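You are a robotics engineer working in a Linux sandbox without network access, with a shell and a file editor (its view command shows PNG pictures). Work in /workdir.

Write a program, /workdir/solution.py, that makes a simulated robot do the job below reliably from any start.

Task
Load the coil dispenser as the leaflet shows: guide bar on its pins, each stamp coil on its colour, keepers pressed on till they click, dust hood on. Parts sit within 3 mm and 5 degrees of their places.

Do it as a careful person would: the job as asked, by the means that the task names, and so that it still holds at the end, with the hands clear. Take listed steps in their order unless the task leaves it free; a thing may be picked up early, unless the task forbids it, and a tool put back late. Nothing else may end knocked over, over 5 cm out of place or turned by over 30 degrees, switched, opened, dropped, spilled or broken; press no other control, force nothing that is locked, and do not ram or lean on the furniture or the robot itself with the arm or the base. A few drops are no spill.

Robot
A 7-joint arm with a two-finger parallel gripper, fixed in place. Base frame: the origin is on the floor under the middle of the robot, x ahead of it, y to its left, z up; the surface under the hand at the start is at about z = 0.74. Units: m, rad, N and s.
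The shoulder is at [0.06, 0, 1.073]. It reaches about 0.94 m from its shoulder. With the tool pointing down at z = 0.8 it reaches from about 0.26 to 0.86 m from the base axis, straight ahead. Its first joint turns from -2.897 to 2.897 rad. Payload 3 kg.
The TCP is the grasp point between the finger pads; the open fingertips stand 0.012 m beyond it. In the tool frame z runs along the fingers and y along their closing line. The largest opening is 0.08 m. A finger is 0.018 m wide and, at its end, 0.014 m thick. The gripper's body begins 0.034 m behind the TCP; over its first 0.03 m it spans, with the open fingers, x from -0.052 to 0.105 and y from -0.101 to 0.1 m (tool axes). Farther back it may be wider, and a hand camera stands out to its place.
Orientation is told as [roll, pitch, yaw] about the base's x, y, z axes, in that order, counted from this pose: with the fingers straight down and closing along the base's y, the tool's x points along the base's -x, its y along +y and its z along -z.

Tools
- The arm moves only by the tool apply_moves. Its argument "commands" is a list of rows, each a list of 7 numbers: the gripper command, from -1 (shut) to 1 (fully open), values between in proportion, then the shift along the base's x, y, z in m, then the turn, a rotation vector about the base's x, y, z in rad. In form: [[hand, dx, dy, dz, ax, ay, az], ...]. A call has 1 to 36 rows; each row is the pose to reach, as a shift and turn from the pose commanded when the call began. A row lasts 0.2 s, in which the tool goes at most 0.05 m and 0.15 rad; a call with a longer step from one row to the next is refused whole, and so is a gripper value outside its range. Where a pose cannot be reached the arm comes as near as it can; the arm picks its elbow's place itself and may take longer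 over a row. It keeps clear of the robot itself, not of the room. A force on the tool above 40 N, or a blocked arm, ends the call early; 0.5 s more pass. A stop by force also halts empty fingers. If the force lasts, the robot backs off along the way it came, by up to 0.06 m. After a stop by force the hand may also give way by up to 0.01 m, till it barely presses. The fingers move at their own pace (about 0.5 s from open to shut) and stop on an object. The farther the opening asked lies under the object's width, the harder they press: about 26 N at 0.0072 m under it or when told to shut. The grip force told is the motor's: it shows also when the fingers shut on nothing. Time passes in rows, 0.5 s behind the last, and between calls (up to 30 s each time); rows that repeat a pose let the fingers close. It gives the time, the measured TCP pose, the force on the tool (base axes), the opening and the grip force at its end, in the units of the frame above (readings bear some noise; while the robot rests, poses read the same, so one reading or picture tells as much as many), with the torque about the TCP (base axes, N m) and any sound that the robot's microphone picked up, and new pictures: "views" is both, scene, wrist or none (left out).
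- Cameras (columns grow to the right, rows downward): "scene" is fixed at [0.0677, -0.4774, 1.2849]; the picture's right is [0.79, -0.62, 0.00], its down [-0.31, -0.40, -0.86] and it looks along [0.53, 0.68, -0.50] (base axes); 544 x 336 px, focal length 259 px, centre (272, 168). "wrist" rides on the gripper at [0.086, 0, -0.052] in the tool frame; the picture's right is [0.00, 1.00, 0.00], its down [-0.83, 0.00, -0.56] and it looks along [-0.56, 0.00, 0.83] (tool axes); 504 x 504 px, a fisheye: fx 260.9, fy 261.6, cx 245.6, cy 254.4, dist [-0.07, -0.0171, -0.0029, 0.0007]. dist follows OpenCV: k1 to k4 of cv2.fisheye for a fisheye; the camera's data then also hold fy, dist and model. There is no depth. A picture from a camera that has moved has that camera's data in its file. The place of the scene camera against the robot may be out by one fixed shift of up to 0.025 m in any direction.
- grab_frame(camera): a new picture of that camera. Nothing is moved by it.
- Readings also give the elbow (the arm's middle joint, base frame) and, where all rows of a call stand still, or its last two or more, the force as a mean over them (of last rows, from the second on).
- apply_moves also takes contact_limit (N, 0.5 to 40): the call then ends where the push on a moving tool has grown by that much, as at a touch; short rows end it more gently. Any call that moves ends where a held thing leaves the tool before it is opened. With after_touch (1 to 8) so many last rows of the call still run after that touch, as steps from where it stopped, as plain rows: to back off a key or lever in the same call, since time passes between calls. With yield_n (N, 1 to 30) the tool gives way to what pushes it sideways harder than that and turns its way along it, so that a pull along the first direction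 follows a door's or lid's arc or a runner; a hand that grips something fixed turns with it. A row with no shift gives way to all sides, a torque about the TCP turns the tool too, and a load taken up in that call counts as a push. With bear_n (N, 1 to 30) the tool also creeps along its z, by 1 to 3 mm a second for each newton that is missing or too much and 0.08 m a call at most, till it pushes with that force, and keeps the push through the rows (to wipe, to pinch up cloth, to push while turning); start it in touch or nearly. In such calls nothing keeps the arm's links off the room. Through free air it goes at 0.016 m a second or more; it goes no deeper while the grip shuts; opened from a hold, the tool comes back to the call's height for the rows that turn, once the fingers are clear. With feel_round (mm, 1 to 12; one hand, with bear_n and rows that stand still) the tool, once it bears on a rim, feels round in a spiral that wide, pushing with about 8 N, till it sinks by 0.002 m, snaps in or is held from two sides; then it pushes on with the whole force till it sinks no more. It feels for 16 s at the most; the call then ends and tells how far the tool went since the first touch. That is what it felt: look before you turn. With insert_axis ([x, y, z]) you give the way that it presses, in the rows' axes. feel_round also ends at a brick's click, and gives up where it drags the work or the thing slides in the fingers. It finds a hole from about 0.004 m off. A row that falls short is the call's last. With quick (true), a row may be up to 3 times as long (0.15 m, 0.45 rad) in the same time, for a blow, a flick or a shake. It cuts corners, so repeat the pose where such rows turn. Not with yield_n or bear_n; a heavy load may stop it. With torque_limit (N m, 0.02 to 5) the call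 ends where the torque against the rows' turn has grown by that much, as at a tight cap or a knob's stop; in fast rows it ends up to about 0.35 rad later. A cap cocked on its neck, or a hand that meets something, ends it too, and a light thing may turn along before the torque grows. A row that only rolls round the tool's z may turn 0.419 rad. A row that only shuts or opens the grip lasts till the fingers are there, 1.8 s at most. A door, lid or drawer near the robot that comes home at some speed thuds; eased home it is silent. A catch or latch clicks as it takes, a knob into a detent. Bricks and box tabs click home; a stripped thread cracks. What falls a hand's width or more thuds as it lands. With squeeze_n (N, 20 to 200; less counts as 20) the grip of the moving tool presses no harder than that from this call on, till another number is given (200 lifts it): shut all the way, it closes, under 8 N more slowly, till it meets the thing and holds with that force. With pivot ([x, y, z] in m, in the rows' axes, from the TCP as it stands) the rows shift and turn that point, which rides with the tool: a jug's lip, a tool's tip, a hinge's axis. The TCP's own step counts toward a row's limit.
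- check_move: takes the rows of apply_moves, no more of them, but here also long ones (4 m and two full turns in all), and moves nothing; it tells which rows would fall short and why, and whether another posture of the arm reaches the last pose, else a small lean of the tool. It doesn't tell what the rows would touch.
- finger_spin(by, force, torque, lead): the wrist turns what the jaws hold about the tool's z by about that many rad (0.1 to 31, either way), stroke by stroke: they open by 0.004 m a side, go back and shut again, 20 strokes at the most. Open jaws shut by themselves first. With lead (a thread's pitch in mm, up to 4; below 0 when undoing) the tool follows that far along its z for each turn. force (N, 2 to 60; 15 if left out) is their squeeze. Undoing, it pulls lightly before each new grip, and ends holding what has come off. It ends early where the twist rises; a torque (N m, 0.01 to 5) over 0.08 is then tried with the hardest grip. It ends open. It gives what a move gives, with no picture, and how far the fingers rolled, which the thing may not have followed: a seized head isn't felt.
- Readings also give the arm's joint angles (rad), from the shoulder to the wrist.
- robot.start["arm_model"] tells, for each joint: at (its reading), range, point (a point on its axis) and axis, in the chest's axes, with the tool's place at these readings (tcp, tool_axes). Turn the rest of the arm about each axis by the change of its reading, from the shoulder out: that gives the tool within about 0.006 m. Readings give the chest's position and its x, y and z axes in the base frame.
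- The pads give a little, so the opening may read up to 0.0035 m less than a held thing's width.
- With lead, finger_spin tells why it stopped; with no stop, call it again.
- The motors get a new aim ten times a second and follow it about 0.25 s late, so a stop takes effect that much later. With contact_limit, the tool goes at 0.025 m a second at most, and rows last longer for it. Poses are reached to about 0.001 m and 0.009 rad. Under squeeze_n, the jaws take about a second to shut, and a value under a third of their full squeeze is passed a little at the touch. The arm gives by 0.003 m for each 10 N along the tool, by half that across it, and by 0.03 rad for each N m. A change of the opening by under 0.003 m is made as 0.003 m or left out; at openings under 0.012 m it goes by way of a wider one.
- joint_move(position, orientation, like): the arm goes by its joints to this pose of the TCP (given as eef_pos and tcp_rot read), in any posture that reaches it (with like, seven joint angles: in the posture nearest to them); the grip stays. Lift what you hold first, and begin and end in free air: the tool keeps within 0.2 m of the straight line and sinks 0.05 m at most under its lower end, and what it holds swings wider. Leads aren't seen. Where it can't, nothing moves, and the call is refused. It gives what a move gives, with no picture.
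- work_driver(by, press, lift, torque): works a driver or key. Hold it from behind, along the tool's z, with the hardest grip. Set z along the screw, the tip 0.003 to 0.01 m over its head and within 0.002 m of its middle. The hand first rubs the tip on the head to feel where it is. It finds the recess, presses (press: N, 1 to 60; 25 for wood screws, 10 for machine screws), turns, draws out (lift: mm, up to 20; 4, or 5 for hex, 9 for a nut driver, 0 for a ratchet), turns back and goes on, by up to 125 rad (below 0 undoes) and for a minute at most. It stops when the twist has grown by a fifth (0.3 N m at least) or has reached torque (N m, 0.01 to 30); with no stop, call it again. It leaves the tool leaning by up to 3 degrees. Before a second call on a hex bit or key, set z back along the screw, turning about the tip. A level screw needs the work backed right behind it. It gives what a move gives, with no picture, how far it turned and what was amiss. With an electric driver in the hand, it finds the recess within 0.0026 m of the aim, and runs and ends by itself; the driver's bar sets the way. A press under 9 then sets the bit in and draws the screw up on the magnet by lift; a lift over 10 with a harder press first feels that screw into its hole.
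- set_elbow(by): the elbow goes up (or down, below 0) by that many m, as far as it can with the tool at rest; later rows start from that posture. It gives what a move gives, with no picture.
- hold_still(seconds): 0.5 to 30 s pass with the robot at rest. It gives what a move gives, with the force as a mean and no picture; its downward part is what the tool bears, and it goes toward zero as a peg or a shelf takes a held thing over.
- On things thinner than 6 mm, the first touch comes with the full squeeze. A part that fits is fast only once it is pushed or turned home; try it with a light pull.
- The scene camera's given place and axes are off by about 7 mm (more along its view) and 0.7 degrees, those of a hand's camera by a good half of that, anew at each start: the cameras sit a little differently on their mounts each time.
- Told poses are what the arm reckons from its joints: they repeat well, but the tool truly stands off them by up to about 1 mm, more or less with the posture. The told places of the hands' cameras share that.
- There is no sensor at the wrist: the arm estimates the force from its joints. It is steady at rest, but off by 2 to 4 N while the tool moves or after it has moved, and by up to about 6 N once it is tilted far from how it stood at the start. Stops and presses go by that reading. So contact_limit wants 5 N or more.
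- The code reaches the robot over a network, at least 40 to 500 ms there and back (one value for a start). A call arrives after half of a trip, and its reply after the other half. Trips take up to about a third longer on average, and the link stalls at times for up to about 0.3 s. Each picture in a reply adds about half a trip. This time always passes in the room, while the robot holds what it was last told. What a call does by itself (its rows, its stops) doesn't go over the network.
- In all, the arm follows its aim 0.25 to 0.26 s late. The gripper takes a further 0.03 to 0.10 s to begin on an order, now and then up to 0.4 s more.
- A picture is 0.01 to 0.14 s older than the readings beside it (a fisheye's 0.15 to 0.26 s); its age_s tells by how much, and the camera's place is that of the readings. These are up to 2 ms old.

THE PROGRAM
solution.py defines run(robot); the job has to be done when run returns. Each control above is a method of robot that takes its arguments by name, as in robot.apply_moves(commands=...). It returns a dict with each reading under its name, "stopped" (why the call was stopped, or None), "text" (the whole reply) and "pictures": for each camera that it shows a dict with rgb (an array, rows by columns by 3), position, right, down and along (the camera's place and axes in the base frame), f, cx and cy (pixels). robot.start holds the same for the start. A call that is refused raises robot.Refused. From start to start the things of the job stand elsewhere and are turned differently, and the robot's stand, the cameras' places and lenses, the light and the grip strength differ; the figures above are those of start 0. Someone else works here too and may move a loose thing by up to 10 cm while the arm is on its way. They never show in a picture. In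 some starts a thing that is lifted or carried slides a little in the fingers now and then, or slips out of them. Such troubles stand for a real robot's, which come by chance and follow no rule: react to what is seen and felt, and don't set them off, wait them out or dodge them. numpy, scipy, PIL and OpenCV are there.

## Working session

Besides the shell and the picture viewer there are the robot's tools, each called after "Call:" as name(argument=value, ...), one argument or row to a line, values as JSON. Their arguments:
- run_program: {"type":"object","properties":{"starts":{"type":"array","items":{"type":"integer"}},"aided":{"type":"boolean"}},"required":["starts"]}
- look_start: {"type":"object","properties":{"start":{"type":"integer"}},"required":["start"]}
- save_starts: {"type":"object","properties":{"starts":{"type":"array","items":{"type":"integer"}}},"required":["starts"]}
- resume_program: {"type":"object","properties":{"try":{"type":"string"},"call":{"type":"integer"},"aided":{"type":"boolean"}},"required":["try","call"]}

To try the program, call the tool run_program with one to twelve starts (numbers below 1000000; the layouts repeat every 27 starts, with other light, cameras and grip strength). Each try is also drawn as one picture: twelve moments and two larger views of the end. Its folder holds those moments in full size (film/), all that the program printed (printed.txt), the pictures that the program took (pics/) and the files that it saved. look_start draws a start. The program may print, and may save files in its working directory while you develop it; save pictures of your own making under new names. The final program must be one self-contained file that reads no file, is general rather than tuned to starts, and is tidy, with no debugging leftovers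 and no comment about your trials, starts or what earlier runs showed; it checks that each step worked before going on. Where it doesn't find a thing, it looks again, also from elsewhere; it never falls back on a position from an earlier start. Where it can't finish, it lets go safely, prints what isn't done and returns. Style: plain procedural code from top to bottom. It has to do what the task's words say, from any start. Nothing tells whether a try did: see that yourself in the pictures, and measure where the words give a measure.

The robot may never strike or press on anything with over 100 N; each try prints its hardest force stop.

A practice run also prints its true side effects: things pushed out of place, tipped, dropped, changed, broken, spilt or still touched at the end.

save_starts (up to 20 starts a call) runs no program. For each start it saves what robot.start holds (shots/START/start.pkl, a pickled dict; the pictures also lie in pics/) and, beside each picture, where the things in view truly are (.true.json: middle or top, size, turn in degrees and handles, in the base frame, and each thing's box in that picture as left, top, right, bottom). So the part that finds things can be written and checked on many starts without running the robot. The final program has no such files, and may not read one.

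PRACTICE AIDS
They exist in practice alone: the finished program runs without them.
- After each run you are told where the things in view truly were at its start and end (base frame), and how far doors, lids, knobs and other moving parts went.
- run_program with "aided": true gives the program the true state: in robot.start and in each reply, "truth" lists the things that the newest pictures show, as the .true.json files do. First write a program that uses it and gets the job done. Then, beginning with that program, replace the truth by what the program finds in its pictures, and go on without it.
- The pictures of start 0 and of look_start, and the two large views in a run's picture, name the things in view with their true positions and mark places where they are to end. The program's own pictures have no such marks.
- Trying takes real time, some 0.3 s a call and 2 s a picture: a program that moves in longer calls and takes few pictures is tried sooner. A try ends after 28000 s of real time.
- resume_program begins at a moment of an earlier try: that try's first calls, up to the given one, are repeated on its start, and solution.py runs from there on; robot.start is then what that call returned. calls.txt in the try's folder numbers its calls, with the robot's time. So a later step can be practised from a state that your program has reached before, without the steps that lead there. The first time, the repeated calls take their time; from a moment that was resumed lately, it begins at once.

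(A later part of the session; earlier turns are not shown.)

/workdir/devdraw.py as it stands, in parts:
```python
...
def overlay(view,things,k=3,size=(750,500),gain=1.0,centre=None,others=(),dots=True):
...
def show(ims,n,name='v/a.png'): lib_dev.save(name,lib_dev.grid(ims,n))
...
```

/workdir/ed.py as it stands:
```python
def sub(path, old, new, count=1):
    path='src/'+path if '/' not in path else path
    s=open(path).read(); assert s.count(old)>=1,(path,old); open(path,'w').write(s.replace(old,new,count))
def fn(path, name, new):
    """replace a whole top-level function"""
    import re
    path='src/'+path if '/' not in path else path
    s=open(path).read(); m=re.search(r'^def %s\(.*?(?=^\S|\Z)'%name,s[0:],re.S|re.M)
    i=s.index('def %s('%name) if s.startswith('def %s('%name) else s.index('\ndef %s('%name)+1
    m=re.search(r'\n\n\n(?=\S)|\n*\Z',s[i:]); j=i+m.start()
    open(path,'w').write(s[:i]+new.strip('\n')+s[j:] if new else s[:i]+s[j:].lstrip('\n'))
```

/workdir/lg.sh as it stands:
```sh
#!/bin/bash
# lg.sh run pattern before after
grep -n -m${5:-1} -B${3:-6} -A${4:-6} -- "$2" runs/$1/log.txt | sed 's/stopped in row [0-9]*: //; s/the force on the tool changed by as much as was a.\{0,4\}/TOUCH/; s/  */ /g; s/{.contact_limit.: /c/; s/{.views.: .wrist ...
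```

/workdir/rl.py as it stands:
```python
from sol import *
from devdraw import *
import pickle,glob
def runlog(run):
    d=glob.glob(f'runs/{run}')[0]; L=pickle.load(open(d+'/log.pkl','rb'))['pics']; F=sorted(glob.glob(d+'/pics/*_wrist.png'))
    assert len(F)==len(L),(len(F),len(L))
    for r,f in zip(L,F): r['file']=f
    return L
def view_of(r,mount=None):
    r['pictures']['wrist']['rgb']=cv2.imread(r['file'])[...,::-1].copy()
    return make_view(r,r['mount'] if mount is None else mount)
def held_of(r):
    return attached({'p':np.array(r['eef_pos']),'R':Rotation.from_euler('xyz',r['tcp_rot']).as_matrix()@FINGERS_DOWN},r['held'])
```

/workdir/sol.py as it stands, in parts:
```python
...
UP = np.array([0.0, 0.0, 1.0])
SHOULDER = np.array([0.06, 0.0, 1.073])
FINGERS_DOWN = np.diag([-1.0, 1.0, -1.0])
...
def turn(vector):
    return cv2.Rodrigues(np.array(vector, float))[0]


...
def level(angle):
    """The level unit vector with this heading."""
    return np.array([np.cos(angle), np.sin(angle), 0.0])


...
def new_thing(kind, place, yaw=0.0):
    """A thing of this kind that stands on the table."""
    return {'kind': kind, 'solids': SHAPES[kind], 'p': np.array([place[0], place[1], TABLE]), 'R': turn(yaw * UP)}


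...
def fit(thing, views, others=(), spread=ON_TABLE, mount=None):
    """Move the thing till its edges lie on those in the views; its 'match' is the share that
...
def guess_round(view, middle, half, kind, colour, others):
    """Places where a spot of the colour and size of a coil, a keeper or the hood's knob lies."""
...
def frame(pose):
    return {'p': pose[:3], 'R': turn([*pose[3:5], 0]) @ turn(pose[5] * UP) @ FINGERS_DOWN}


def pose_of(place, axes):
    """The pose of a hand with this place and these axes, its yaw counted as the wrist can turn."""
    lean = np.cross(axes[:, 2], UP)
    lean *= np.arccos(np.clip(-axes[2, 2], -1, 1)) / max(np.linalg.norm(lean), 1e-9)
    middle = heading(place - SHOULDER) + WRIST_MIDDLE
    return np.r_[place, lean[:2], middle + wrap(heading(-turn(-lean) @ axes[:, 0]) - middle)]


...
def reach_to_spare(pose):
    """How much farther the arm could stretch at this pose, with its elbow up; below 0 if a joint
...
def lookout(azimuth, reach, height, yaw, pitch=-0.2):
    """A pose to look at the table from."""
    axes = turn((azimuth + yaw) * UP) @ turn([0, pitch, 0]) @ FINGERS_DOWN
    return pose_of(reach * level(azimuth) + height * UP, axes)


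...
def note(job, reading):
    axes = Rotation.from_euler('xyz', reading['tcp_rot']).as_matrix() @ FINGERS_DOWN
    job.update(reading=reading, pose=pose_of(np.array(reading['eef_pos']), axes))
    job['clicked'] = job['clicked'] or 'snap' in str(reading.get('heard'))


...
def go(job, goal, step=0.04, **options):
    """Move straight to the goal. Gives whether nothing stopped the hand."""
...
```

```bash
cd /workdir && ./lg.sh 017_start60 'load red coil' 0 400 | grep -v ' fit ' | cut -c1-170 | head -100
```

```text
128:load red coil
129- untwist_arm 
130- pick_up red coil
131- plan_grasp : [689.5 364.6 763.6 | 5.2 -19.3 15.0] w53 final False gap 17.0 (2.5s)
132- #59 t226 12 rows -> [689.6 364.4 848.6 | 5.0 -19.6 15.1] err 0.4 F[-0.5 -0.5 -0.7] w53.4 q3 0.09 q5 -0.39 SILL 41 (model 30)
133- #60 t226 1 rows  -> [689.3 364.7 848.5 | 5.1 -19.6 15.4] err 0.5 F[-0.7 -0.3 -0.9] w53.4 pic18 q3 0.09 q5 -0.39 SILL 40 (model 30)
137- plan_grasp : [693.0 363.6 763.6 | 5.2 -19.3 15.0] w60 final False gap 18.0 (2.1s)
138- #61 t230 1 rows -> [693.1 363.7 848.1 | 5.1 -19.6 15.4] err 0.7 F[-1.6 0.1 -0.4] w60.5 q3 0.09 q5 -0.39 SILL 41 (model 30)
139- #62 t234 17 rows c9} -> [693.0 363.4 763.7 | 5.1 -19.6 15.4] err 0.5 F[-1.6 -0.8 0.8] w60.5 q3 0.04 q5 -0.41
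140- #63 t236 1 rows -> [693.0 363.3 763.8 | 4.8 -19.6 14.8] err 0.6 F[-1.8 0. 0.2] w42.8 q3 0.03 q5 -0.41
141- #64 t237 4 rows -> [692.4 362.9 847.7 | 4.8 -19.5 14.8] err 1.3 F[-0.8 -0.4 -1.3] w42.8 q3 0.11 q5 -0.42 SILL 43 (model 31)
142- set_down red coil
143- plan_set_down : [605.0 350.0 763.6 | 6.1 -19.1 17.6] (0.2s)
144- #65 t239 3 rows -> [605.2 349.9 848.4 | 6.0 -19.0 17.4] err 0.4 F[ 0.3 -1. -1.1] w42.8 q3 0.07 q5 -0.49
145- #66 t243 18 rows c8} -> [605.5 350.5 763.6 | 6.1 -18.9 17.9] err 1.7 F[-1.7 -0.1 2.3] w42.8 q3 -0.04 q5 -0.53
146- #67 t244 1 rows -> [605.0 349.8 761.9 | 6.1 -19.0 17.9] err 0.6 F[-1.1 -0.6 -0.3] w52.8 q3 -0.04 q5 -0.54
147- #68 t246 4 rows -> [604.8 350.2 839.4 | 6.2 -18.9 18.0] err 0.6 F[-0.6 0.3 -0.8] w52.8 q3 0.06 q5 -0.48
148- untwist_arm 
149- pick_up red coil
150- plan_grasp : [605.5 350.5 763.6 | 6.2 -19.0 17.9] w53 final False gap 22.8 (2.0s)
151- #69 t248 1 rows -> [604.8 350.3 848.1 | 6.1 -18.9 17.9] err 0.8 F[-1.3 -0.5 -2.1] w52.8 q3 0.07 q5 -0.48
152- #70 t249 1 rows  -> [605.1 350.5 848.5 | 6.1 -19.0 17.9] err 0.2 F[-1.2 -0.4 -2.2] w52.8 pic19 q3 0.07 q5 -0.47
156- plan_grasp : [605.8 350.8 763.6 | 6.2 -19.0 17.9] w53 final False gap 22.5 (2.0s)
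157- #71 t252 1 rows -> [606.0 350.9 848.3 | 6.1 -19.0 17.9] err 0.4 F[-1.5 -0.3 -2.3] w52.8 q3 0.07 q5 -0.47
158- #72 t256 17 rows c9} -> [606.4 351.0 764.1 | 6.2 -19.0 17.9] err 0.8 F[-1.4 0.8 1.8] w52.8 q3 -0.04 q5 -0.52
159- #73 t258 1 rows -> [606.3 350.9 763.8 | 6.1 -19.0 17.9] err 0.4 F[-1.5 0.9 1.7] w42.8 q3 -0.04 q5 -0.52
160- #74 t260 4 rows -> [605.4 350.6 848.6 | 6.2 -19.0 17.9] err 0.7 F[-1. -0.2 -0.8] w0.0 the held thing left the tool; the commanded pose is q3 0.06 q5 -0.46
161- !! RuntimeError('it slipped out of the fingers')
162- untwist_arm 
163- pick_up red coil
164- locate red coil
165- #75 t262 11 rows -> [562.2 325.2 940.2 | 10.8 -2.9 76.0] err 0.5 F[-0.5 0.4 -1.4] w0.0 q3 0.70 q5 -0.13
166- #76 t263 1 rows  -> [562.3 325.5 940.0 | 10.9 -2.9 75.8] err 0.3 F[-0.5 0.6 -1.4] w0.0 pic20 q3 0.70 q5 -0.13
167- find red coil: coil (597.6 358.7 739.9) yaw -0.0 m0.85 n88 s0.36 (0.2s)
168- plan_grasp : [595.6 357.3 763.6 | 11.5 -16.4 35.0] w53 final False gap 26.7 (2.1s)
169- #77 t268 8 rows -> [596.0 357.0 849.1 | 11.4 -16.6 35.1] err 0.7 F[-0.9 -0.1 0.1] w53.3 q3 0.20 q5 -0.37
170- #78 t269 1 rows  -> [596.0 357.3 848.4 | 11.4 -16.6 35.1] err 0.5 F[-0.9 0.1 -0.2] w53.3 pic21 q3 0.20 q5 -0.37
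174- plan_grasp : [596.0 357.7 763.6 | 11.5 -16.4 35.0] w53 final False gap 27.0 (1.8s)
175- #79 t272 1 rows -> [595.9 357.3 848.5 | 11.4 -16.6 35.1] err 0.5 F[-0.9 0.2 -0.1] w53.3 q3 0.20 q5 -0.37
176- #80 t276 17 rows c9} -> [596.0 358.0 763.9 | 11.4 -16.6 35.1] err 0.5 F[-1.6 -1. -0.3] w53.3 q3 0.08 q5 -0.41
177- #81 t278 1 rows -> [596.4 357.6 763.8 | 11.7 -16.2 35.2] err 0.6 F[-1.1 -1. -0.8] w42.3 q3 0.09 q5 -0.41
178- #82 t279 4 rows -> [595.5 357.6 847.9 | 11.7 -16.2 35.1] err 0.9 F[-0.6 -1. -2.6] w42.3 q3 0.21 q5 -0.36
179- set_down red coil
180- plan_set_down : [598.5 359.7 763.6 | 11.5 -16.4 35.1] (0.1s)
181- #83 t280 1 rows -> [598.8 359.7 848.6 | 11.7 -16.2 35.1] err 0.4 F[-1.7 -1.2 -1.2] w42.3 q3 0.21 q5 -0.36
182- #84 t284 18 rows c8} -> [599.0 359.4 779.7 | 12.0 -16.3 35.2] err 17.6 F[-1.6 -1. 1.4] w0.0 TOUCH q3 0.12 q5 -0.39
183- !! RuntimeError('it slipped out of the fingers')
184- #85 t285 3 rows -> [597.8 359.9 839.0 | 11.5 -16.6 35.3] err 1.5 F[ 0.5 -0.7 -1.3] w0.0 q3 0.18 q5 -0.36
185- untwist_arm 
186- pick_up red coil
187- locate red coil
188- #86 t286 1 rows -> [598.1 360.1 838.9 | 11.5 -16.6 35.3] err 0.4 F[ 0.4 -0.3 -0.4] w0.0 q3 0.18 q5 -0.36
189- #87 t289 8 rows -> [545.9 252.3 939.2 | 8.3 -2.4 76.7] err 1.0 F[-0.6 0.7 -1.2] w0.0 q3 0.70 q5 -0.02
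190- #88 t290 3 rows -> [555.2 334.3 940.2 | 10.5 -2.7 77.0] err 0.8 F[ 0.2 -0.6 -0.4] w0.0 q3 0.68 q5 -0.12
191- #89 t291 1 rows  -> [555.0 334.3 940.0 | 10.8 -2.8 77.0] err 0.4 F[ 0.4 -0.6 -1. ] w0.0 pic22 q3 0.68 q5 -0.12
192- find red coil: coil (595.2 371.3 739.9) yaw -0.0 m0.80 n88 s0.36 (0.2s)
193- plan_grasp : [593.1 370.1 763.6 | 10.0 -17.3 30.0] w53 final False gap 20.9 (1.7s)
194- #90 t295 8 rows -> [575.0 279.5 862.3 | 7.6 -13.1 29.7] err 1.0 F[-1.3 0.3 0.3] w53.3 q3 0.27 q5 -0.31
195- #91 t297 3 rows -> [593.4 369.9 849.0 | 9.8 -17.3 29.7] err 0.7 F[ 0. 0.3 -0.1] w53.3 q3 0.14 q5 -0.40 SILL 59 (model 36)
196- #92 t298 1 rows  -> [592.9 370.1 848.7 | 10.0 -17.3 29.8] err 0.3 F[0.1 0.5 0. ] w53.3 pic23 q3 0.14 q5 -0.40 SILL 60 (model 35)
199- plan_grasp : [593.4 370.6 763.6 | 10.0 -17.3 30.0] w53 final False gap 20.3 (1.1s)
200- #93 t300 1 rows -> [592.9 370.1 848.8 | 10.0 -17.3 29.8] err 0.8 F[ 0. 0.6 -0.1] w53.3 q3 0.14 q5 -0.40 SILL 60 (model 35)
201- #94 t304 18 rows c9} -> [593.3 371.2 762.6 | 10.0 -17.3 29.8] err 1.2 F[-0.2 0.2 0.4] w53.3 q3 0.03 q5 -0.44
202- #95 t306 1 rows -> [593.3 371.2 763.2 | 9.8 -17.5 29.9] err 0.6 F[ 0.4 -0.7 -1.6] w43.4 q3 0.02 q5 -0.45
203- #96 t307 4 rows -> [593.0 370.6 849.0 | 9.8 -17.5 29.9] err 0.6 F[-0.9 0.4 -1.6] w43.4 q3 0.15 q5 -0.44
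204- set_down red coil
205- plan_set_down : [567.1 352.5 763.6 | 10.0 -17.3 29.9] (0.1s)
206- #97 t308 1 rows -> [567.3 352.4 848.6 | 9.8 -17.6 29.9] err 0.4 F[-0.7 0.4 0.1] w43.4 q3 0.13 q5 -0.47
207- #98 t312 18 rows c8} -> [567.3 352.7 762.9 | 9.8 -17.6 29.9] err 0.9 F[ 0.7 -0.3 2.9] w43.4 q3 -0.02 q5 -0.51
208- #99 t313 1 rows -> [567.1 353.0 761.6 | 9.8 -17.6 29.9] err 0.8 F[-0.3 0.2 0.4] w53.4 q3 -0.02 q5 -0.51
209- #100 t315 4 rows -> [566.8 352.2 840.4 | 9.8 -17.6 29.9] err 0.7 F[ 0.1 -0.5 -1.3] w53.4 q3 0.11 q5 -0.46
210- untwist_arm 
211- pick_up red coil
212- plan_grasp : [569.2 350.1 763.9 | 2.6 -9.7 14.8] w60 final False gap 14.0 (1.8s)
213- #101 t318 4 rows -> [568.9 350.6 849.1 | 2.7 -9.7 14.7] err 0.6 F[ 1. 0. -1.7] w60.5 q3 0.16 q5 -0.30 SILL 43 (model 29)
214- #102 t319 1 rows  -> [569.1 350.3 849.0 | 2.7 -9.7 14.7] err 0.2 F[ 1.1 0.1 -1.8] w60.5 pic24 q3 0.16 q5 -0.30 SILL 43 (model 29)
217- plan_grasp : [568.6 350.7 763.9 | 1.7 -9.9 9.8] w60 final False gap 14.1 (1.6s)
218- #103 t322 1 rows -> [568.3 351.2 848.7 | 2.0 -9.8 9.7] err 0.6 F[ 0.1 0.1 -0.5] w60.5 q3 0.13 q5 -0.30 SILL 40 (model 29)
219- #104 t326 17 rows c9} -> [568.9 350.9 763.9 | 1.9 -9.8 9.8] err 0.4 F[-1.7 -0.3 0.4] w60.5 q3 0.06 q5 -0.35
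220- #105 t328 1 rows -> [568.9 350.8 764.2 | 1.8 -9.5 9.8] err 0.6 F[-1.9 -0.7 2.4] w42.3 q3 0.07 q5 -0.35
221- #106 t329 4 rows -> [568.8 350.2 848.9 | 1.8 -9.5 9.8] err 0.6 F[ 0. 0.1 -1.9] w42.3 q3 0.13 q5 -0.29 SILL 39 (model 28)
222- set_down red coil
223- plan_set_down : [612.2 340.8 763.9 | 1.2 -9.9 7.0] (0.2s)
224- #107 t330 2 rows -> [612.1 340.5 848.2 | 1.2 -9.5 7.1] err 0.9 F[-1.8 1.1 -0.5] w42.3 q3 0.11 q5 -0.27 SILL 39 (model 28)
225- #108 t335 18 rows c8} -> [612.7 341.1 764.1 | 1.4 -9.8 7.2] err 1.8 F[-2. -1.6 2.9] w42.3 q3 0.06 q5 -0.30
226- #109 t336 1 rows -> [612.6 341.1 762.2 | 1.1 -10.0 7.2] err 0.7 F[-0.8 0.1 0.7] w53.2 q3 0.05 q5 -0.31
227- #110 t337 4 rows -> [611.9 341.0 837.7 | 1.1 -10.0 7.2] err 1.3 F[-0.3 0.6 -1.9] w53.2 q3 0.09 q5 -0.27 SILL 39 (model 31)
228- untwist_arm 
229- pick_up red coil
230- plan_grasp : [612.6 341.1 763.9 | 2.1 -9.8 12.2] w53 final False gap 29.2 (1.7s)
231- #111 t340 1 rows -> [612.3 340.4 849.2 | 1.9 -9.9 12.3] err 0.9 F[-1.5 0.8 -1.3] w53.2 q3 0.13 q5 -0.27 SILL 41 (model 30)
232- #112 t341 1 rows  -> [612.3 340.7 849.2 | 1.9 -9.9 12.2] err 0.5 F[-1.7 0.7 -1.5] w53.2 pic25 q3 0.13 q5 -0.27 SILL 40 (model 30)
236- plan_grasp : [612.3 341.1 763.9 | 2.1 -9.8 12.2] w53 final False gap 29.2 (1.5s)
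237- #113 t343 1 rows -> [612.3 340.9 848.8 | 2.2 -9.7 12.1] err 0.3 F[-2.7 0.1 -1.3] w53.2 q3 0.13 q5 -0.26 SILL 40 (model 29)
238- #114 t347 17 rows c9} -> [612.3 341.4 764.2 | 2.2 -9.7 12.1] err 0.5 F[-0.7 0.3 0.4] w53.2 q3 0.10 q5 -0.33
239- #115 t349 1 rows -> [612.2 341.4 763.9 | 2.2 -9.7 12.1] err 0.3 F[-0.8 0.4 0.6] w42.8 q3 0.10 q5 -0.33
240- #116 t350 4 rows -> [611.8 341.2 848.4 | 2.2 -9.7 12.1] err 0.8 F[-0.2 0.8 -3. ] w42.8 q3 0.15 q5 -0.28 SILL 42 (model 29)
241- set_down red coil
242- plan_set_down : [611.8 341.3 763.9 | 2.1 -9.8 12.1] (0.1s)
243- #117 t351 1 rows -> [611.9 341.3 848.3 | 2.2 -9.7 12.1] err 0.6 F[-0.1 0.8 -2.7] w42.8 q3 0.15 q5 -0.28 SILL 42 (model 29)
```

```bash
cd /workdir && ./lg.sh 017_start61 'slipped' 9 75 | grep -v 'track_held\|plan_seat\|plan_grasp\|untwist' | cut -c1-150; ./lg.sh 017_start73 'slipped' 8 24 | cut -c1-150
```

```text
300- #127 t345 1 rows -> [908.3 244.6 842.3 | 3.4 -39.6 185.0] err 0.5 F[-1.7 1. -0.3] w80.1 q3 0.29 q5 -0.85
301- #128 t349 17 rows c9} -> [907.8 245.2 757.4 | 3.4 -39.7 185.0] err 0.6 F[-1. 1. 0.3] w80.1 q3 0.29 q5 -0.80
302- #129 t350 1 rows -> [908.1 244.8 757.8 | 3.4 -39.7 185.0] err 0.4 F[-0.5 0.9 1. ] w20.7 q3 0.29 q5 -0.80
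303- #130 t352 4 rows -> [907.8 245.2 842.4 | 3.5 -40.0 185.1] err 0.6 F[-0.6 0.7 -0.7] w20.7 q3 0.28 q5 -0.85
304- set_down green keeper
305- plan_set_down : [669.7 115.8 757.5 | -39.9 -2.4 93.4] (0.5s)
306- #131 t354 1 rows -> [907.8 245.2 842.2 | 3.4 -40.0 185.0] err 0.2 F[-0.4 0.5 -1.1] w20.7 q3 0.28 q5 -0.85
307- #132 t358 20 rows -> [630.6 68.2 856.4 | -30.0 -2.0 93.3] err 0.7 F[-0.2 -1.3 0.4] w0.0 the held thing left the tool; the commanded pose is thud 
308: !! RuntimeError('it slipped out of the fingers')
310- pick_up green keeper
311- locate green keeper
312- #133 t361 11 rows -> [580.6 63.2 940.1 | 9.0 -7.3 51.9] err 0.6 F[0. 0.5 0.1] w0.0 q3 0.09 q5 0.27
313- #134 t362 1 rows  -> [580.9 63.2 940.0 | 9.0 -7.2 52.0] err 0.3 F[-0.2 0.6 -0.5] w0.0 pic38 q3 0.09 q5 0.26
314- #135 t365 8 rows -> [580.7 62.8 939.8 | 1.3 -11.1 6.0] err 0.4 F[-0.4 -1.1 -1.1] w0.0 q3 0.04 q5 -0.01
315- #136 t365 1 rows  -> [580.8 62.9 939.8 | 1.3 -11.0 6.1] err 0.4 F[-0.3 -1.1 -1.3] w0.0 pic39 q3 0.04 q5 -0.01
316- #137 t368 8 rows -> [581.0 63.0 940.0 | -7.5 -8.9 -39.6] err 0.3 F[-1.8 -0.3 -0.3] w0.0 q3 -0.02 q5 -0.28
317- #138 t369 1 rows  -> [581.1 63.1 940.0 | -7.5 -8.9 -39.5] err 0.4 F[-1.6 -0.2 -0.1] w0.0 pic40 q3 -0.02 q5 -0.28
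318- find green keeper: None (0.5s)
319- #139 t373 15 rows -> [671.6 106.8 940.2 | 9.5 -6.7 55.0] err 0.4 F[-0.6 -0.6 -0.7] w0.0 q3 0.27 q5 0.10
320- #140 t374 1 rows  -> [671.5 106.8 940.3 | 9.5 -6.8 54.8] err 0.5 F[-0.7 -0.9 -0.8] w0.0 pic41 q3 0.27 q5 0.11
321- #141 t376 8 rows -> [671.9 107.3 939.9 | 1.9 -11.1 8.9] err 0.5 F[-0.9 0.2 -0.7] w0.0 q3 0.06 q5 -0.03
322- #142 t377 1 rows  -> [671.9 107.3 939.8 | 1.9 -11.1 9.0] err 0.4 F[-0.9 0.1 -0.6] w0.0 pic42 q3 0.06 q5 -0.03
323- #143 t380 8 rows -> [671.3 106.9 940.5 | -6.7 -9.2 -36.7] err 0.6 F[-0.8 -1.4 -0.9] w0.0 q3 -0.13 q5 -0.17
324- #144 t380 1 rows  -> [671.3 106.9 940.5 | -6.7 -9.2 -36.7] err 0.5 F[-0.5 -1. -0.9] w0.0 pic43 q3 -0.13 q5 -0.17
325- find green keeper: None (0.3s)
326- #145 t384 12 rows -> [692.7 -98.9 940.1 | 7.1 -9.2 38.0] err 0.5 F[-0.4 1. -0.8] w0.0 q3 0.13 q5 0.17
327- #146 t385 1 rows  -> [692.8 -98.9 939.9 | 7.1 -9.1 37.9] err 0.2 F[-0.6 0.3 -1. ] w0.0 pic44 q3 0.13 q5 0.17
328- #147 t387 8 rows -> [693.1 -99.3 940.0 | -1.7 -11.0 -8.2] err 0.5 F[-0.2 -0.2 0.6] w0.0 q3 -0.08 q5 0.05
329- #148 t388 1 rows  -> [693.1 -98.9 939.8 | -1.7 -11.0 -8.0] err 0.4 F[-0.7 0. 0.4] w0.0 pic45 q3 -0.08 q5 0.05
330- #149 t390 8 rows -> [692.9 -99.9 939.6 | -9.2 -6.8 -54.1] err 1.0 F[-0.8 -0.2 0.1] w0.0 q3 -0.29 q5 -0.06
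331- #150 t391 1 rows  -> [693.0 -99.7 939.7 | -9.1 -6.8 -53.9] err 0.6 F[-0.7 -0.4 0. ] w0.0 pic46 q3 -0.29 q5 -0.06
332- find green keeper: None (0.8s)
333- #151 t395 12 rows -> [614.8 -290.7 940.0 | 4.2 -10.9 20.8] err 0.4 F[ 0.3 0.2 -0.8] w0.0 q3 -0.02 q5 0.26
334- #152 t396 1 rows  -> [614.6 -290.8 940.0 | 4.1 -10.9 20.5] err 0.2 F[-0.2 0.8 -0.6] w0.0 pic47 q3 -0.03 q5 0.26
335- #153 t398 8 rows -> [614.9 -290.6 940.0 | -4.8 -10.5 -25.4] err 0.3 F[ 0.2 -0.5 -0.6] w0.0 q3 -0.21 q5 0.14
336- #154 t400 1 rows  -> [614.9 -290.4 940.1 | -4.8 -10.5 -25.2] err 0.4 F[-0.4 -0.8 -0.1] w0.0 pic48 q3 -0.21 q5 0.14
337- #155 t402 8 rows -> [614.4 -291.0 940.2 | -10.9 -3.9 -71.4] err 0.5 F[-0.1 0. 0.2] w0.0 q3 -0.44 q5 0.01
338- #156 t403 1 rows  -> [614.5 -290.9 940.3 | -11.0 -3.9 -71.2] err 0.4 F[-0.1 0. 0.1] w0.0 pic49 q3 -0.43 q5 0.01
339- find green keeper: None (0.6s)
340- #157 t408 18 rows -> [544.7 -77.2 940.3 | 6.8 -9.5 37.5] err 0.9 F[ 0.3 -0.3 -0.9] w0.0 q3 -0.09 q5 0.29
341- #158 t408 1 rows  -> [544.7 -77.5 940.2 | 6.8 -9.4 37.4] err 0.5 F[ 0.1 -0.3 -0.7] w0.0 pic50 q3 -0.09 q5 0.29
342- #159 t411 8 rows -> [544.2 -78.0 939.9 | -1.6 -11.0 -8.3] err 0.6 F[-0.1 -0.1 0. ] w0.0 q3 -0.06 q5 0.00
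343- #160 t412 1 rows  -> [544.4 -77.9 939.8 | -1.6 -11.0 -8.1] err 0.4 F[ 0. 0.1 -0.5] w0.0 pic51 q3 -0.06 q5 0.01
344- #161 t414 8 rows -> [544.3 -77.8 940.2 | -9.4 -6.9 -54.2] err 0.4 F[ 0.2 -0.2 -0.1] w0.0 q3 -0.03 q5 -0.29
345- #162 t415 1 rows  -> [544.3 -77.8 940.2 | -9.4 -7.0 -54.0] err 0.4 F[ 0. -0.1 0.2] w0.0 pic52 q3 -0.03 q5 -0.29
346- find green keeper: None (0.4s)
347- #163 t420 19 rows -> [476.5 152.4 939.4 | 10.2 -5.2 63.7] err 1.0 F[ 0.2 -0.1 -0.9] w0.0 q3 0.02 q5 0.30
348- #164 t421 1 rows  -> [476.6 152.2 939.4 | 10.2 -5.2 63.6] err 0.7 F[ 0.5 -0.5 -1.1] w0.0 pic53 q3 0.02 q5 0.30
349- #165 t423 8 rows -> [477.0 151.3 939.8 | 3.4 -10.9 17.5] err 0.7 F[-0.9 -0.3 0.2] w0.0 q3 0.19 q5 0.05
350- #166 t424 1 rows  -> [476.9 151.4 939.8 | 3.5 -10.9 17.8] err 0.5 F[-1. -0.2 0.3] w0.0 pic54 q3 0.19 q5 0.05
351- #167 t426 8 rows -> [476.8 151.4 940.3 | -5.3 -10.1 -28.4] err 0.6 F[0.4 0.3 0.8] w0.0 q3 0.38 q5 -0.20
352- #168 t427 1 rows  -> [476.1 151.5 940.5 | -5.3 -10.1 -28.2] err 0.6 F[ 0.6 -0.1 1.2] w0.0 pic55 q3 0.38 q5 -0.20
353- find green keeper: None (0.3s)
354- #169 t431 11 rows -> [414.8 -279.0 940.2 | 2.7 -11.3 12.3] err 0.6 F[-1. -0.9 -0.2] w0.0 q3 -0.69 q5 0.15
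355- #170 t432 1 rows  -> [414.7 -279.0 940.2 | 2.4 -11.4 12.0] err 0.3 F[-0.6 -1.1 -0.2] w0.0 pic56 q3 -0.68 q5 0.14
356- #171 t434 8 rows -> [415.4 -278.9 939.7 | -6.5 -9.4 -34.0] err 0.6 F[ 0.3 0.2 -0.5] w0.0 q3 -0.47 q5 -0.12
357- #172 t435 1 rows  -> [415.3 -278.9 939.7 | -6.5 -9.5 -33.8] err 0.4 F[ 0.3 0.3 -0.6] w0.0 pic57 q3 -0.47 q5 -0.12
358- #173 t437 8 rows -> [415.0 -278.6 939.6 | -11.2 -2.0 -79.7] err 0.5 F[-0.9 -0.7 0. ] w0.0 q3 -0.30 q5 -0.36
359- #174 t438 1 rows  -> [415.0 -278.7 939.7 | -11.2 -2.0 -79.7] err 0.3 F[-0.7 -0.7 -0.1] w0.0 pic58 q3 -0.30 q5 -0.35
360- find green keeper: keeper (606.8 -559.6 740.0) yaw -0.0 m0.66 n148 s0.22 (0.6s)
362- #175 t441 9 rows -> [607.3 -559.1 839.9 | 0.3 0.1 -79.9] err 0.9 F[ 0. -0.6 -1. ] w30.9 q3 -0.19 q5 0.19
363- #176 t442 1 rows  -> [606.4 -559.5 839.5 | 0.2 -0.1 -79.9] err 0.5 F[ 0.1 0.4 -1.1] w30.9 pic59 q3 -0.19 q5 0.19
364- fit keeper (605.5 -556.9 740.0) yaw -0.0 m0.68 n48 s0.22 d[-1.3 2.8 -0. ] r[-0. 0. 0.] 
366- #177 t443 1 rows -> [605.3 -556.6 839.3 | 0.2 -0.1 -79.9] err 0.5 F[ 0.6 -1.3 -0.2] w30.9 q3 -0.19 q5 0.19
367- #178 t447 17 rows c9} -> [604.9 -557.1 754.5 | 0.2 -0.1 -79.9] err 0.7 F[ 0.5 -0.4 0.2] w30.9 q3 -0.18 q5 0.20
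368- #179 t448 1 rows -> [605.0 -557.1 755.0 | 0.2 -0.1 -79.9] err 0.7 F[ 0.3 -0.2 0.9] w20.1 q3 -0.18 q5 0.20
369- #180 t450 4 rows -> [605.7 -556.8 839.3 | 0.2 0.0 -79.9] err 0.5 F[-0.1 -0.8 -0.9] w20.1 q3 -0.19 q5 0.19
370- mount green keeper
371- line_up green keeper
373- #181 t453 11 rows -> [658.2 -152.7 839.4 | -0.1 0.0 -93.8] err 0.6 F[ 0.2 -0.6 -0.3] w19.8 q3 -0.22 q5 0.18
374- #182 t453 1 rows  -> [657.7 -152.5 839.5 | 0.1 0.1 -93.8] err 0.3 F[-0.3 -0.1 -0.5] w19.8 pic60 q3 -0.22 q5 0.18
376- fit keeper (657.5 -154.9 825.8) yaw -93.8 m0.44 n19 s0.22 d[2.4 0. 0.8] r[-0. 0.6 -0. ] 
377- fit base (653.7 -93.9 739.7) yaw -94.0 m0.81 n344 s0.40 d[ 0.1 -0.1 -0.3] r[-0. -0. 0.] 
379- #183 t455 1 rows -> [658.1 -149.7 812.1 | -0.7 0.2 -94.3] err 0.6 F[-0.7 -1.2 -0.9] w19.8 q3 -0.21 q5 0.19
380- #184 t456 1 rows  -> [657.9 -149.6 812.0 | -0.7 0.2 -94.2] err 0.4 F[-0.7 -1.2 -0.8] w19.8 pic61 q3 -0.21 q5 0.19
382- fit keeper (657.8 -151.0 798.4) yaw -94.2 m0.47 n19 s0.22 d[-1.2 0. 0.1] r[-0. -0.9 0. ] 
383- fit base (653.8 -93.9 739.6) yaw -94.0 m0.79 n257 s0.40 d[-0.1 0.1 -0.4] r[-0. 0. -0.1] 
267- plan_grasp : [316.8 695.0 757.3 | 2.4 27.9 -4.9] w31 final False gap 21.4 (3.5s)
268- #129 t361 1 rows -> [316.8 694.9 842.2 | 2.4 27.9 -5.0] err 0.2 F[ 0. -0.4 -1.1] w31.0 q3 0.27 q5 0.23 SILL 39 (model 30)
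269- #130 t362 1 rows  -> [316.8 695.0 842.1 | 2.4 27.9 -5.0] err 0.2 F[ 0. -0.1 -0.9] w31.0 pic32 q3 0.27 q5 0.23 SILL 39 (model 30)
270- fit keeper (313.5 695.4 740.0) yaw -4.9 m0.80 n47 s0.36 d[ 0. 0.2 -0. ] r[ 0. -0. -0.] 
271- plan_grasp : [316.8 695.2 757.3 | 2.4 27.9 -4.9] w31 final False gap 21.3 (3.6s)
272- #131 t370 17 rows c9} -> [316.8 694.9 757.3 | 2.6 27.9 -5.0] err 0.3 F[-1.1 -0.7 0.7] w31.0 q3 0.26 q5 0.22 SILL 46 (model 37)
273- #132 t372 1 rows -> [316.8 694.9 757.5 | 2.6 27.9 -5.0] err 0.3 F[-1.1 -0.5 0.8] w20.9 q3 0.26 q5 0.22 SILL 45 (model 37)
274- #133 t373 4 rows -> [316.4 695.4 839.7 | 2.6 27.8 -5.0] err 2.6 F[-1. -0.2 0.6] w0.0 the held thing left the tool; the commanded pose is q3 0.27 
275: !! RuntimeError('it slipped out of the fingers')
276- untwist_arm 
277- pick_up red keeper
278- locate red keeper
279- #134 t378 20 rows -> [302.8 575.4 939.7 | 8.2 3.3 111.2] err 0.6 F[-1.6 -0.3 -1.4] w0.0 q3 0.59 q5 -0.17
280- #135 t380 2 rows -> [289.9 637.0 940.0 | 10.4 4.1 111.4] err 0.4 F[ 0.8 -0.2 -0.5] w0.0 q3 0.57 q5 -0.22
281- #136 t381 1 rows  -> [289.8 636.8 940.0 | 10.5 4.0 111.4] err 0.4 F[ 0.5 -1. -0.8] w0.0 pic33 q3 0.57 q5 -0.22
282- find red keeper: keeper (312.7 695.0 740.0) yaw -0.0 m0.88 n48 s0.36 (0.1s)
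283- plan_grasp : [316.0 694.7 757.3 | 2.4 27.9 -5.0] w31 final False gap 21.0 (5.7s)
284- #137 t388 1 rows -> [289.8 636.8 940.0 | 10.5 4.0 111.4] err 0.0 F[ 0.6 -0.9 -0.7] w31.0 q3 0.57 q5 -0.22
285- #138 t393 19 rows -> [322.6 619.0 856.7 | 1.9 21.0 -5.1] err 0.3 F[-0.8 0. 1.4] w31.0 q3 0.25 q5 0.21
286- #139 t394 2 rows -> [315.8 694.8 841.9 | 2.3 27.7 -4.9] err 0.6 F[-1.5 -0.2 0.8] w31.0 q3 0.28 q5 0.22 SILL 38 (model 29)
287- #140 t395 1 rows  -> [315.8 694.7 842.4 | 2.4 27.7 -4.9] err 0.3 F[-1. 0.1 0.4] w31.0 pic34 q3 0.28 q5 0.23 SILL 38 (model 29)
288- fit keeper (312.4 694.9 740.0) yaw -0.0 m0.79 n48 s0.36 d[-0.3 -0. -0. ] r[ 0. -0. -0.] 
289- plan_grasp : [315.7 694.6 757.3 | 2.4 27.9 -5.0] w31 final False gap 20.9 (2.4s)
290- #141 t402 17 rows c9} -> [315.8 694.5 756.6 | 2.4 27.7 -4.9] err 0.8 F[-0.7 -1.2 1.6] w31.0 q3 0.27 q5 0.21 SILL 45 (model 36)
291- #142 t404 1 rows -> [316.1 694.7 757.6 | 2.4 27.7 -4.9] err 0.6 F[-0.6 -1.2 0.8] w20.8 q3 0.27 q5 0.21 SILL 45 (model 35)
292- #143 t406 4 rows -> [315.4 694.6 842.3 | 2.4 27.8 -4.9] err 0.5 F[-0.3 0. -0.9] w20.9 q3 0.28 q5 0.23 SILL 38 (model 29)
293- set_down red keeper
294- plan_set_down : [315.7 695.3 757.3 | 2.4 27.9 -4.9] (0.2s)
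295- #144 t407 1 rows -> [315.6 694.6 842.3 | 2.4 27.7 -4.9] err 0.8 F[-0.5 0.1 -0.9] w20.9 q3 0.28 q5 0.23 SILL 38 (model 29)
296- #145 t412 18 rows c8} -> [316.3 695.8 757.4 | 2.5 27.7 -5.0] err 1.8 F[-0.7 0.4 3.1] w20.9 q3 0.27 q5 0.21 SILL 43 (model 35)
297- #146 t413 1 rows -> [315.3 695.0 756.1 | 2.5 27.8 -5.0] err 0.7 F[-0.4 0.8 0.8] w31.0 q3 0.27 q5 0.21 SILL 45 (model 36)
298- #147 t414 4 rows -> [315.8 695.4 839.2 | 2.3 28.0 -5.1] err 0.7 F[-1.5 0.6 -1.1] w31.0 q3 0.28 q5 0.23 SILL 38 (model 29)
299- untwist_arm 
```

```bash
cd /workdir && cat > t_drop.py <<'EOF'
from rl import *
L=runlog('017_start61'); ims=[]
k=new_thing('keeper',(0.627,0.081))
for i in (38,39,40,41,42,43):
    v=view_of(L[i]); ims.append(overlay(v,[k],k=6,size=(400,330),dots=i%2))
    f=fit(k,[v]); print(i,f['p'],f['match'],[(np.round(g['p'][:2],3),round(float(g['score']),2)) for g in guess_round(v,k['p'],0.06,'keeper','cream',[])])
print({n:np.round(t['p'],3) for n,t in L[38]['things'].items()})
show(ims,3)
EOF
OMP_NUM_THREADS=1 python t_drop.py
```

```text
38 [0.62616106 0.08220172 0.73999279] 0.8405994219898913 [(array([0.631, 0.085]), 0.14)]
39 [0.62606392 0.08254653 0.73999117] 0.8586148310742228 [(array([0.631, 0.083]), 0.14)]
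40 [0.62634235 0.08268075 0.73999367] 0.868154126086054 [(array([0.631, 0.081]), 0.15)]
41 [0.6261901  0.08223749 0.740003  ] 0.8377442415640033 [(array([0.627, 0.085]), 0.14)]
42 [0.62628478 0.08224139 0.73999512] 0.8451843075439271 [(array([0.629, 0.081]), 0.13)]
43 [0.62635926 0.08247708 0.74000069] 0.9159084572635132 []
{'base': array([ 0.654, -0.094,  0.74 ]), 'leaflet': array([ 0.809, -0.078,  0.745]), 'wall': array([0.552, 0.39 , 0.74 ]), 'hood': array([ 0.613, -0.285,  0.74 ])}
```

View /workdir/v/a.png

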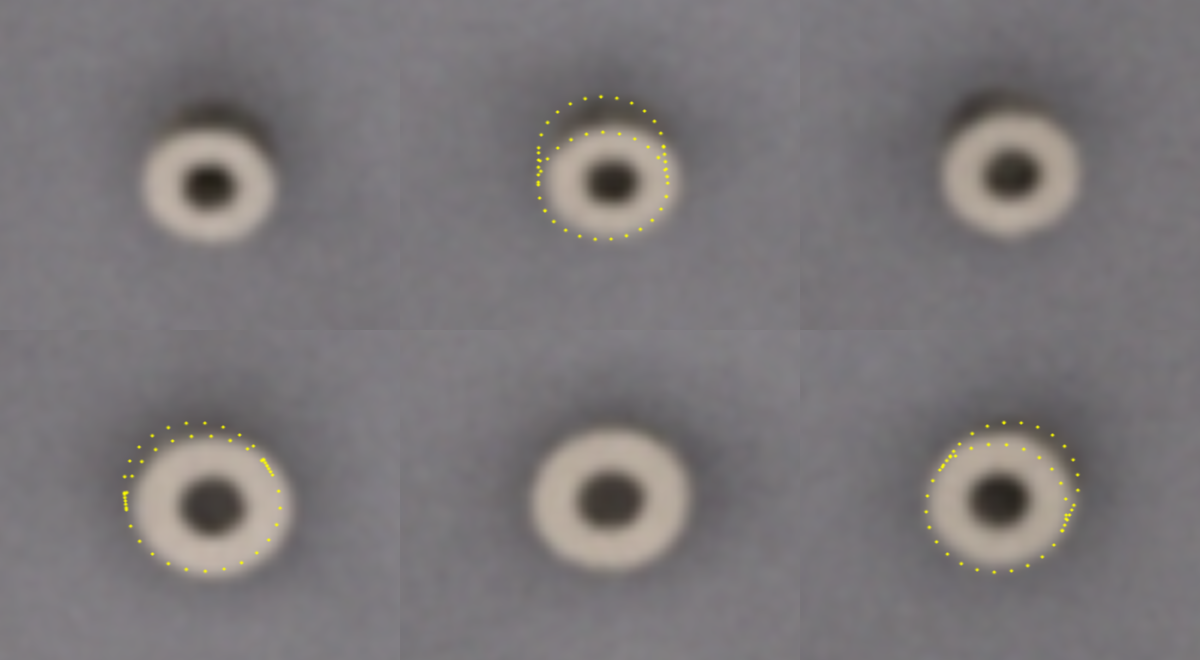

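```bash
cd /workdir
cat sol.py > solution.py && cat >> solution.py <<'EOF'

def run(robot):
    import pickle
    job = {'robot': robot, 'opening': 0.08, 'held': None, 'clicked': False, 'mount': np.zeros(6), 'things': {}, 'mounted': []}
    note(job, robot.start); job['aim'] = job['pose']; job['azimuth'] = 0
    go(job, lookout(0, 0.56, 0.9, 0, 0))
    def body(az, r, z, psi, pitch): return np.array([az, r, z, psi, pitch])
    def fr(b): return {'p': SHOULDER * [1, 1, 0] + b[1] * level(b[0]) + b[2] * UP, 'R': turn((b[0] + b[3]) * UP) @ turn([0, b[4], 0]) @ FINGERS_DOWN}
    rng = np.random.default_rng(0); out = []; aim = frame(job['aim']); shown = 0
    for k in range(260):
        pitch = np.radians(rng.choice([-28, -20, 20, 28, 35, 44, 48])); psi = rng.uniform(-1.9, 3.5)
        a = body(rng.uniform(0, .4), rng.uniform(.45, .88), 0.82, psi, pitch); f = fr(a)
        if reach_to_spare(pose_of(f['p'], f['R'])) < 0: continue
        b = body(rng.uniform(-.2, .2), rng.uniform(.42, .72), 0.82, np.clip(psi + rng.choice([0, 0, 1, -1]) * rng.uniform(0, 2), -1.7, 3.3), pitch)
        c = b - [0, 0, 0.062, 0, 0]; s = body(0, .5, .9, 0, 0)
        B = [s + (a - s) * t for t in np.arange(1, 15) / 14] + [a + (b - a) * t for t in np.arange(1, 15) / 14] + [c]
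        rows = [[1, *(fr(x)['p'] - aim['p']), *Rotation.from_matrix(fr(x)['R'] @ aim['R'].T).as_rotvec()] for x in B]
        try: r = robot.check_move(commands=np.array(rows).tolist())
        except robot.Refused as e: print(e); continue
        out.append((B, r['text'], {k: v for k, v in r.items() if k not in ('text', 'pictures')}))
    pickle.dump(out, open('log.pkl', 'wb')); print(len(out))
EOF
```

```text
(no output)
```

Call:
run_program(
  starts=[0],
)

```text
start 0: the program ran to its end; ended at 10 s after 132 calls; force stops 0; side effects: none; picture: runs/018_start0/film.png
truly, at the start (base frame, m): coil dispenser base middle [0.581, -0.037, 0.766], turned -98.0 degrees; guide bar middle [0.491, 0.135, 0.745], turned -14.0 degrees; dust hood middle [0.528, -0.229, 0.774], turned 161.0 degrees; red stamp coil middle [0.73, 0.271, 0.752], turned 146.0 degrees; blue stamp coil middle [0.681, -0.061, 0.752], turned 15.0 degrees; green stamp coil middle [0.777, 0.032, 0.752], turned -135.0 degrees; coil keeper middle [0.6, 0.27, 0.746], turned -58.0 degrees; coil keeper middle [0.712, 0.1, 0.746], turned 112.0 degrees
truly, at the end (base frame, m): coil dispenser base middle [0.581, -0.037, 0.766], turned -98.0 degrees; guide bar middle [0.491, 0.135, 0.745], turned -14.0 degrees; dust hood middle [0.528, -0.229, 0.774], turned 161.0 degrees; red stamp coil middle [0.73, 0.271, 0.752], turned 146.0 degrees; blue stamp coil middle [0.681, -0.061, 0.752], turned 15.0 degrees; green stamp coil middle [0.777, 0.032, 0.752], turned -135.0 degrees; coil keeper middle [0.6, 0.27, 0.746], turned -58.0 degrees; coil keeper middle [0.712, 0.1, 0.746], turned 112.0 degrees; dispenser leaflet middle [0.93, -0.04, 0.873], turned -91.0 degrees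; star type middle [0.605, -0.38, 0.752], turned -86.0 degrees; letter l type middle [0.665, -0.38, 0.752], turned 88.0 degrees; figure nine type middle [0.725, -0.38, 0.752], turned -85.0 degrees
131
```

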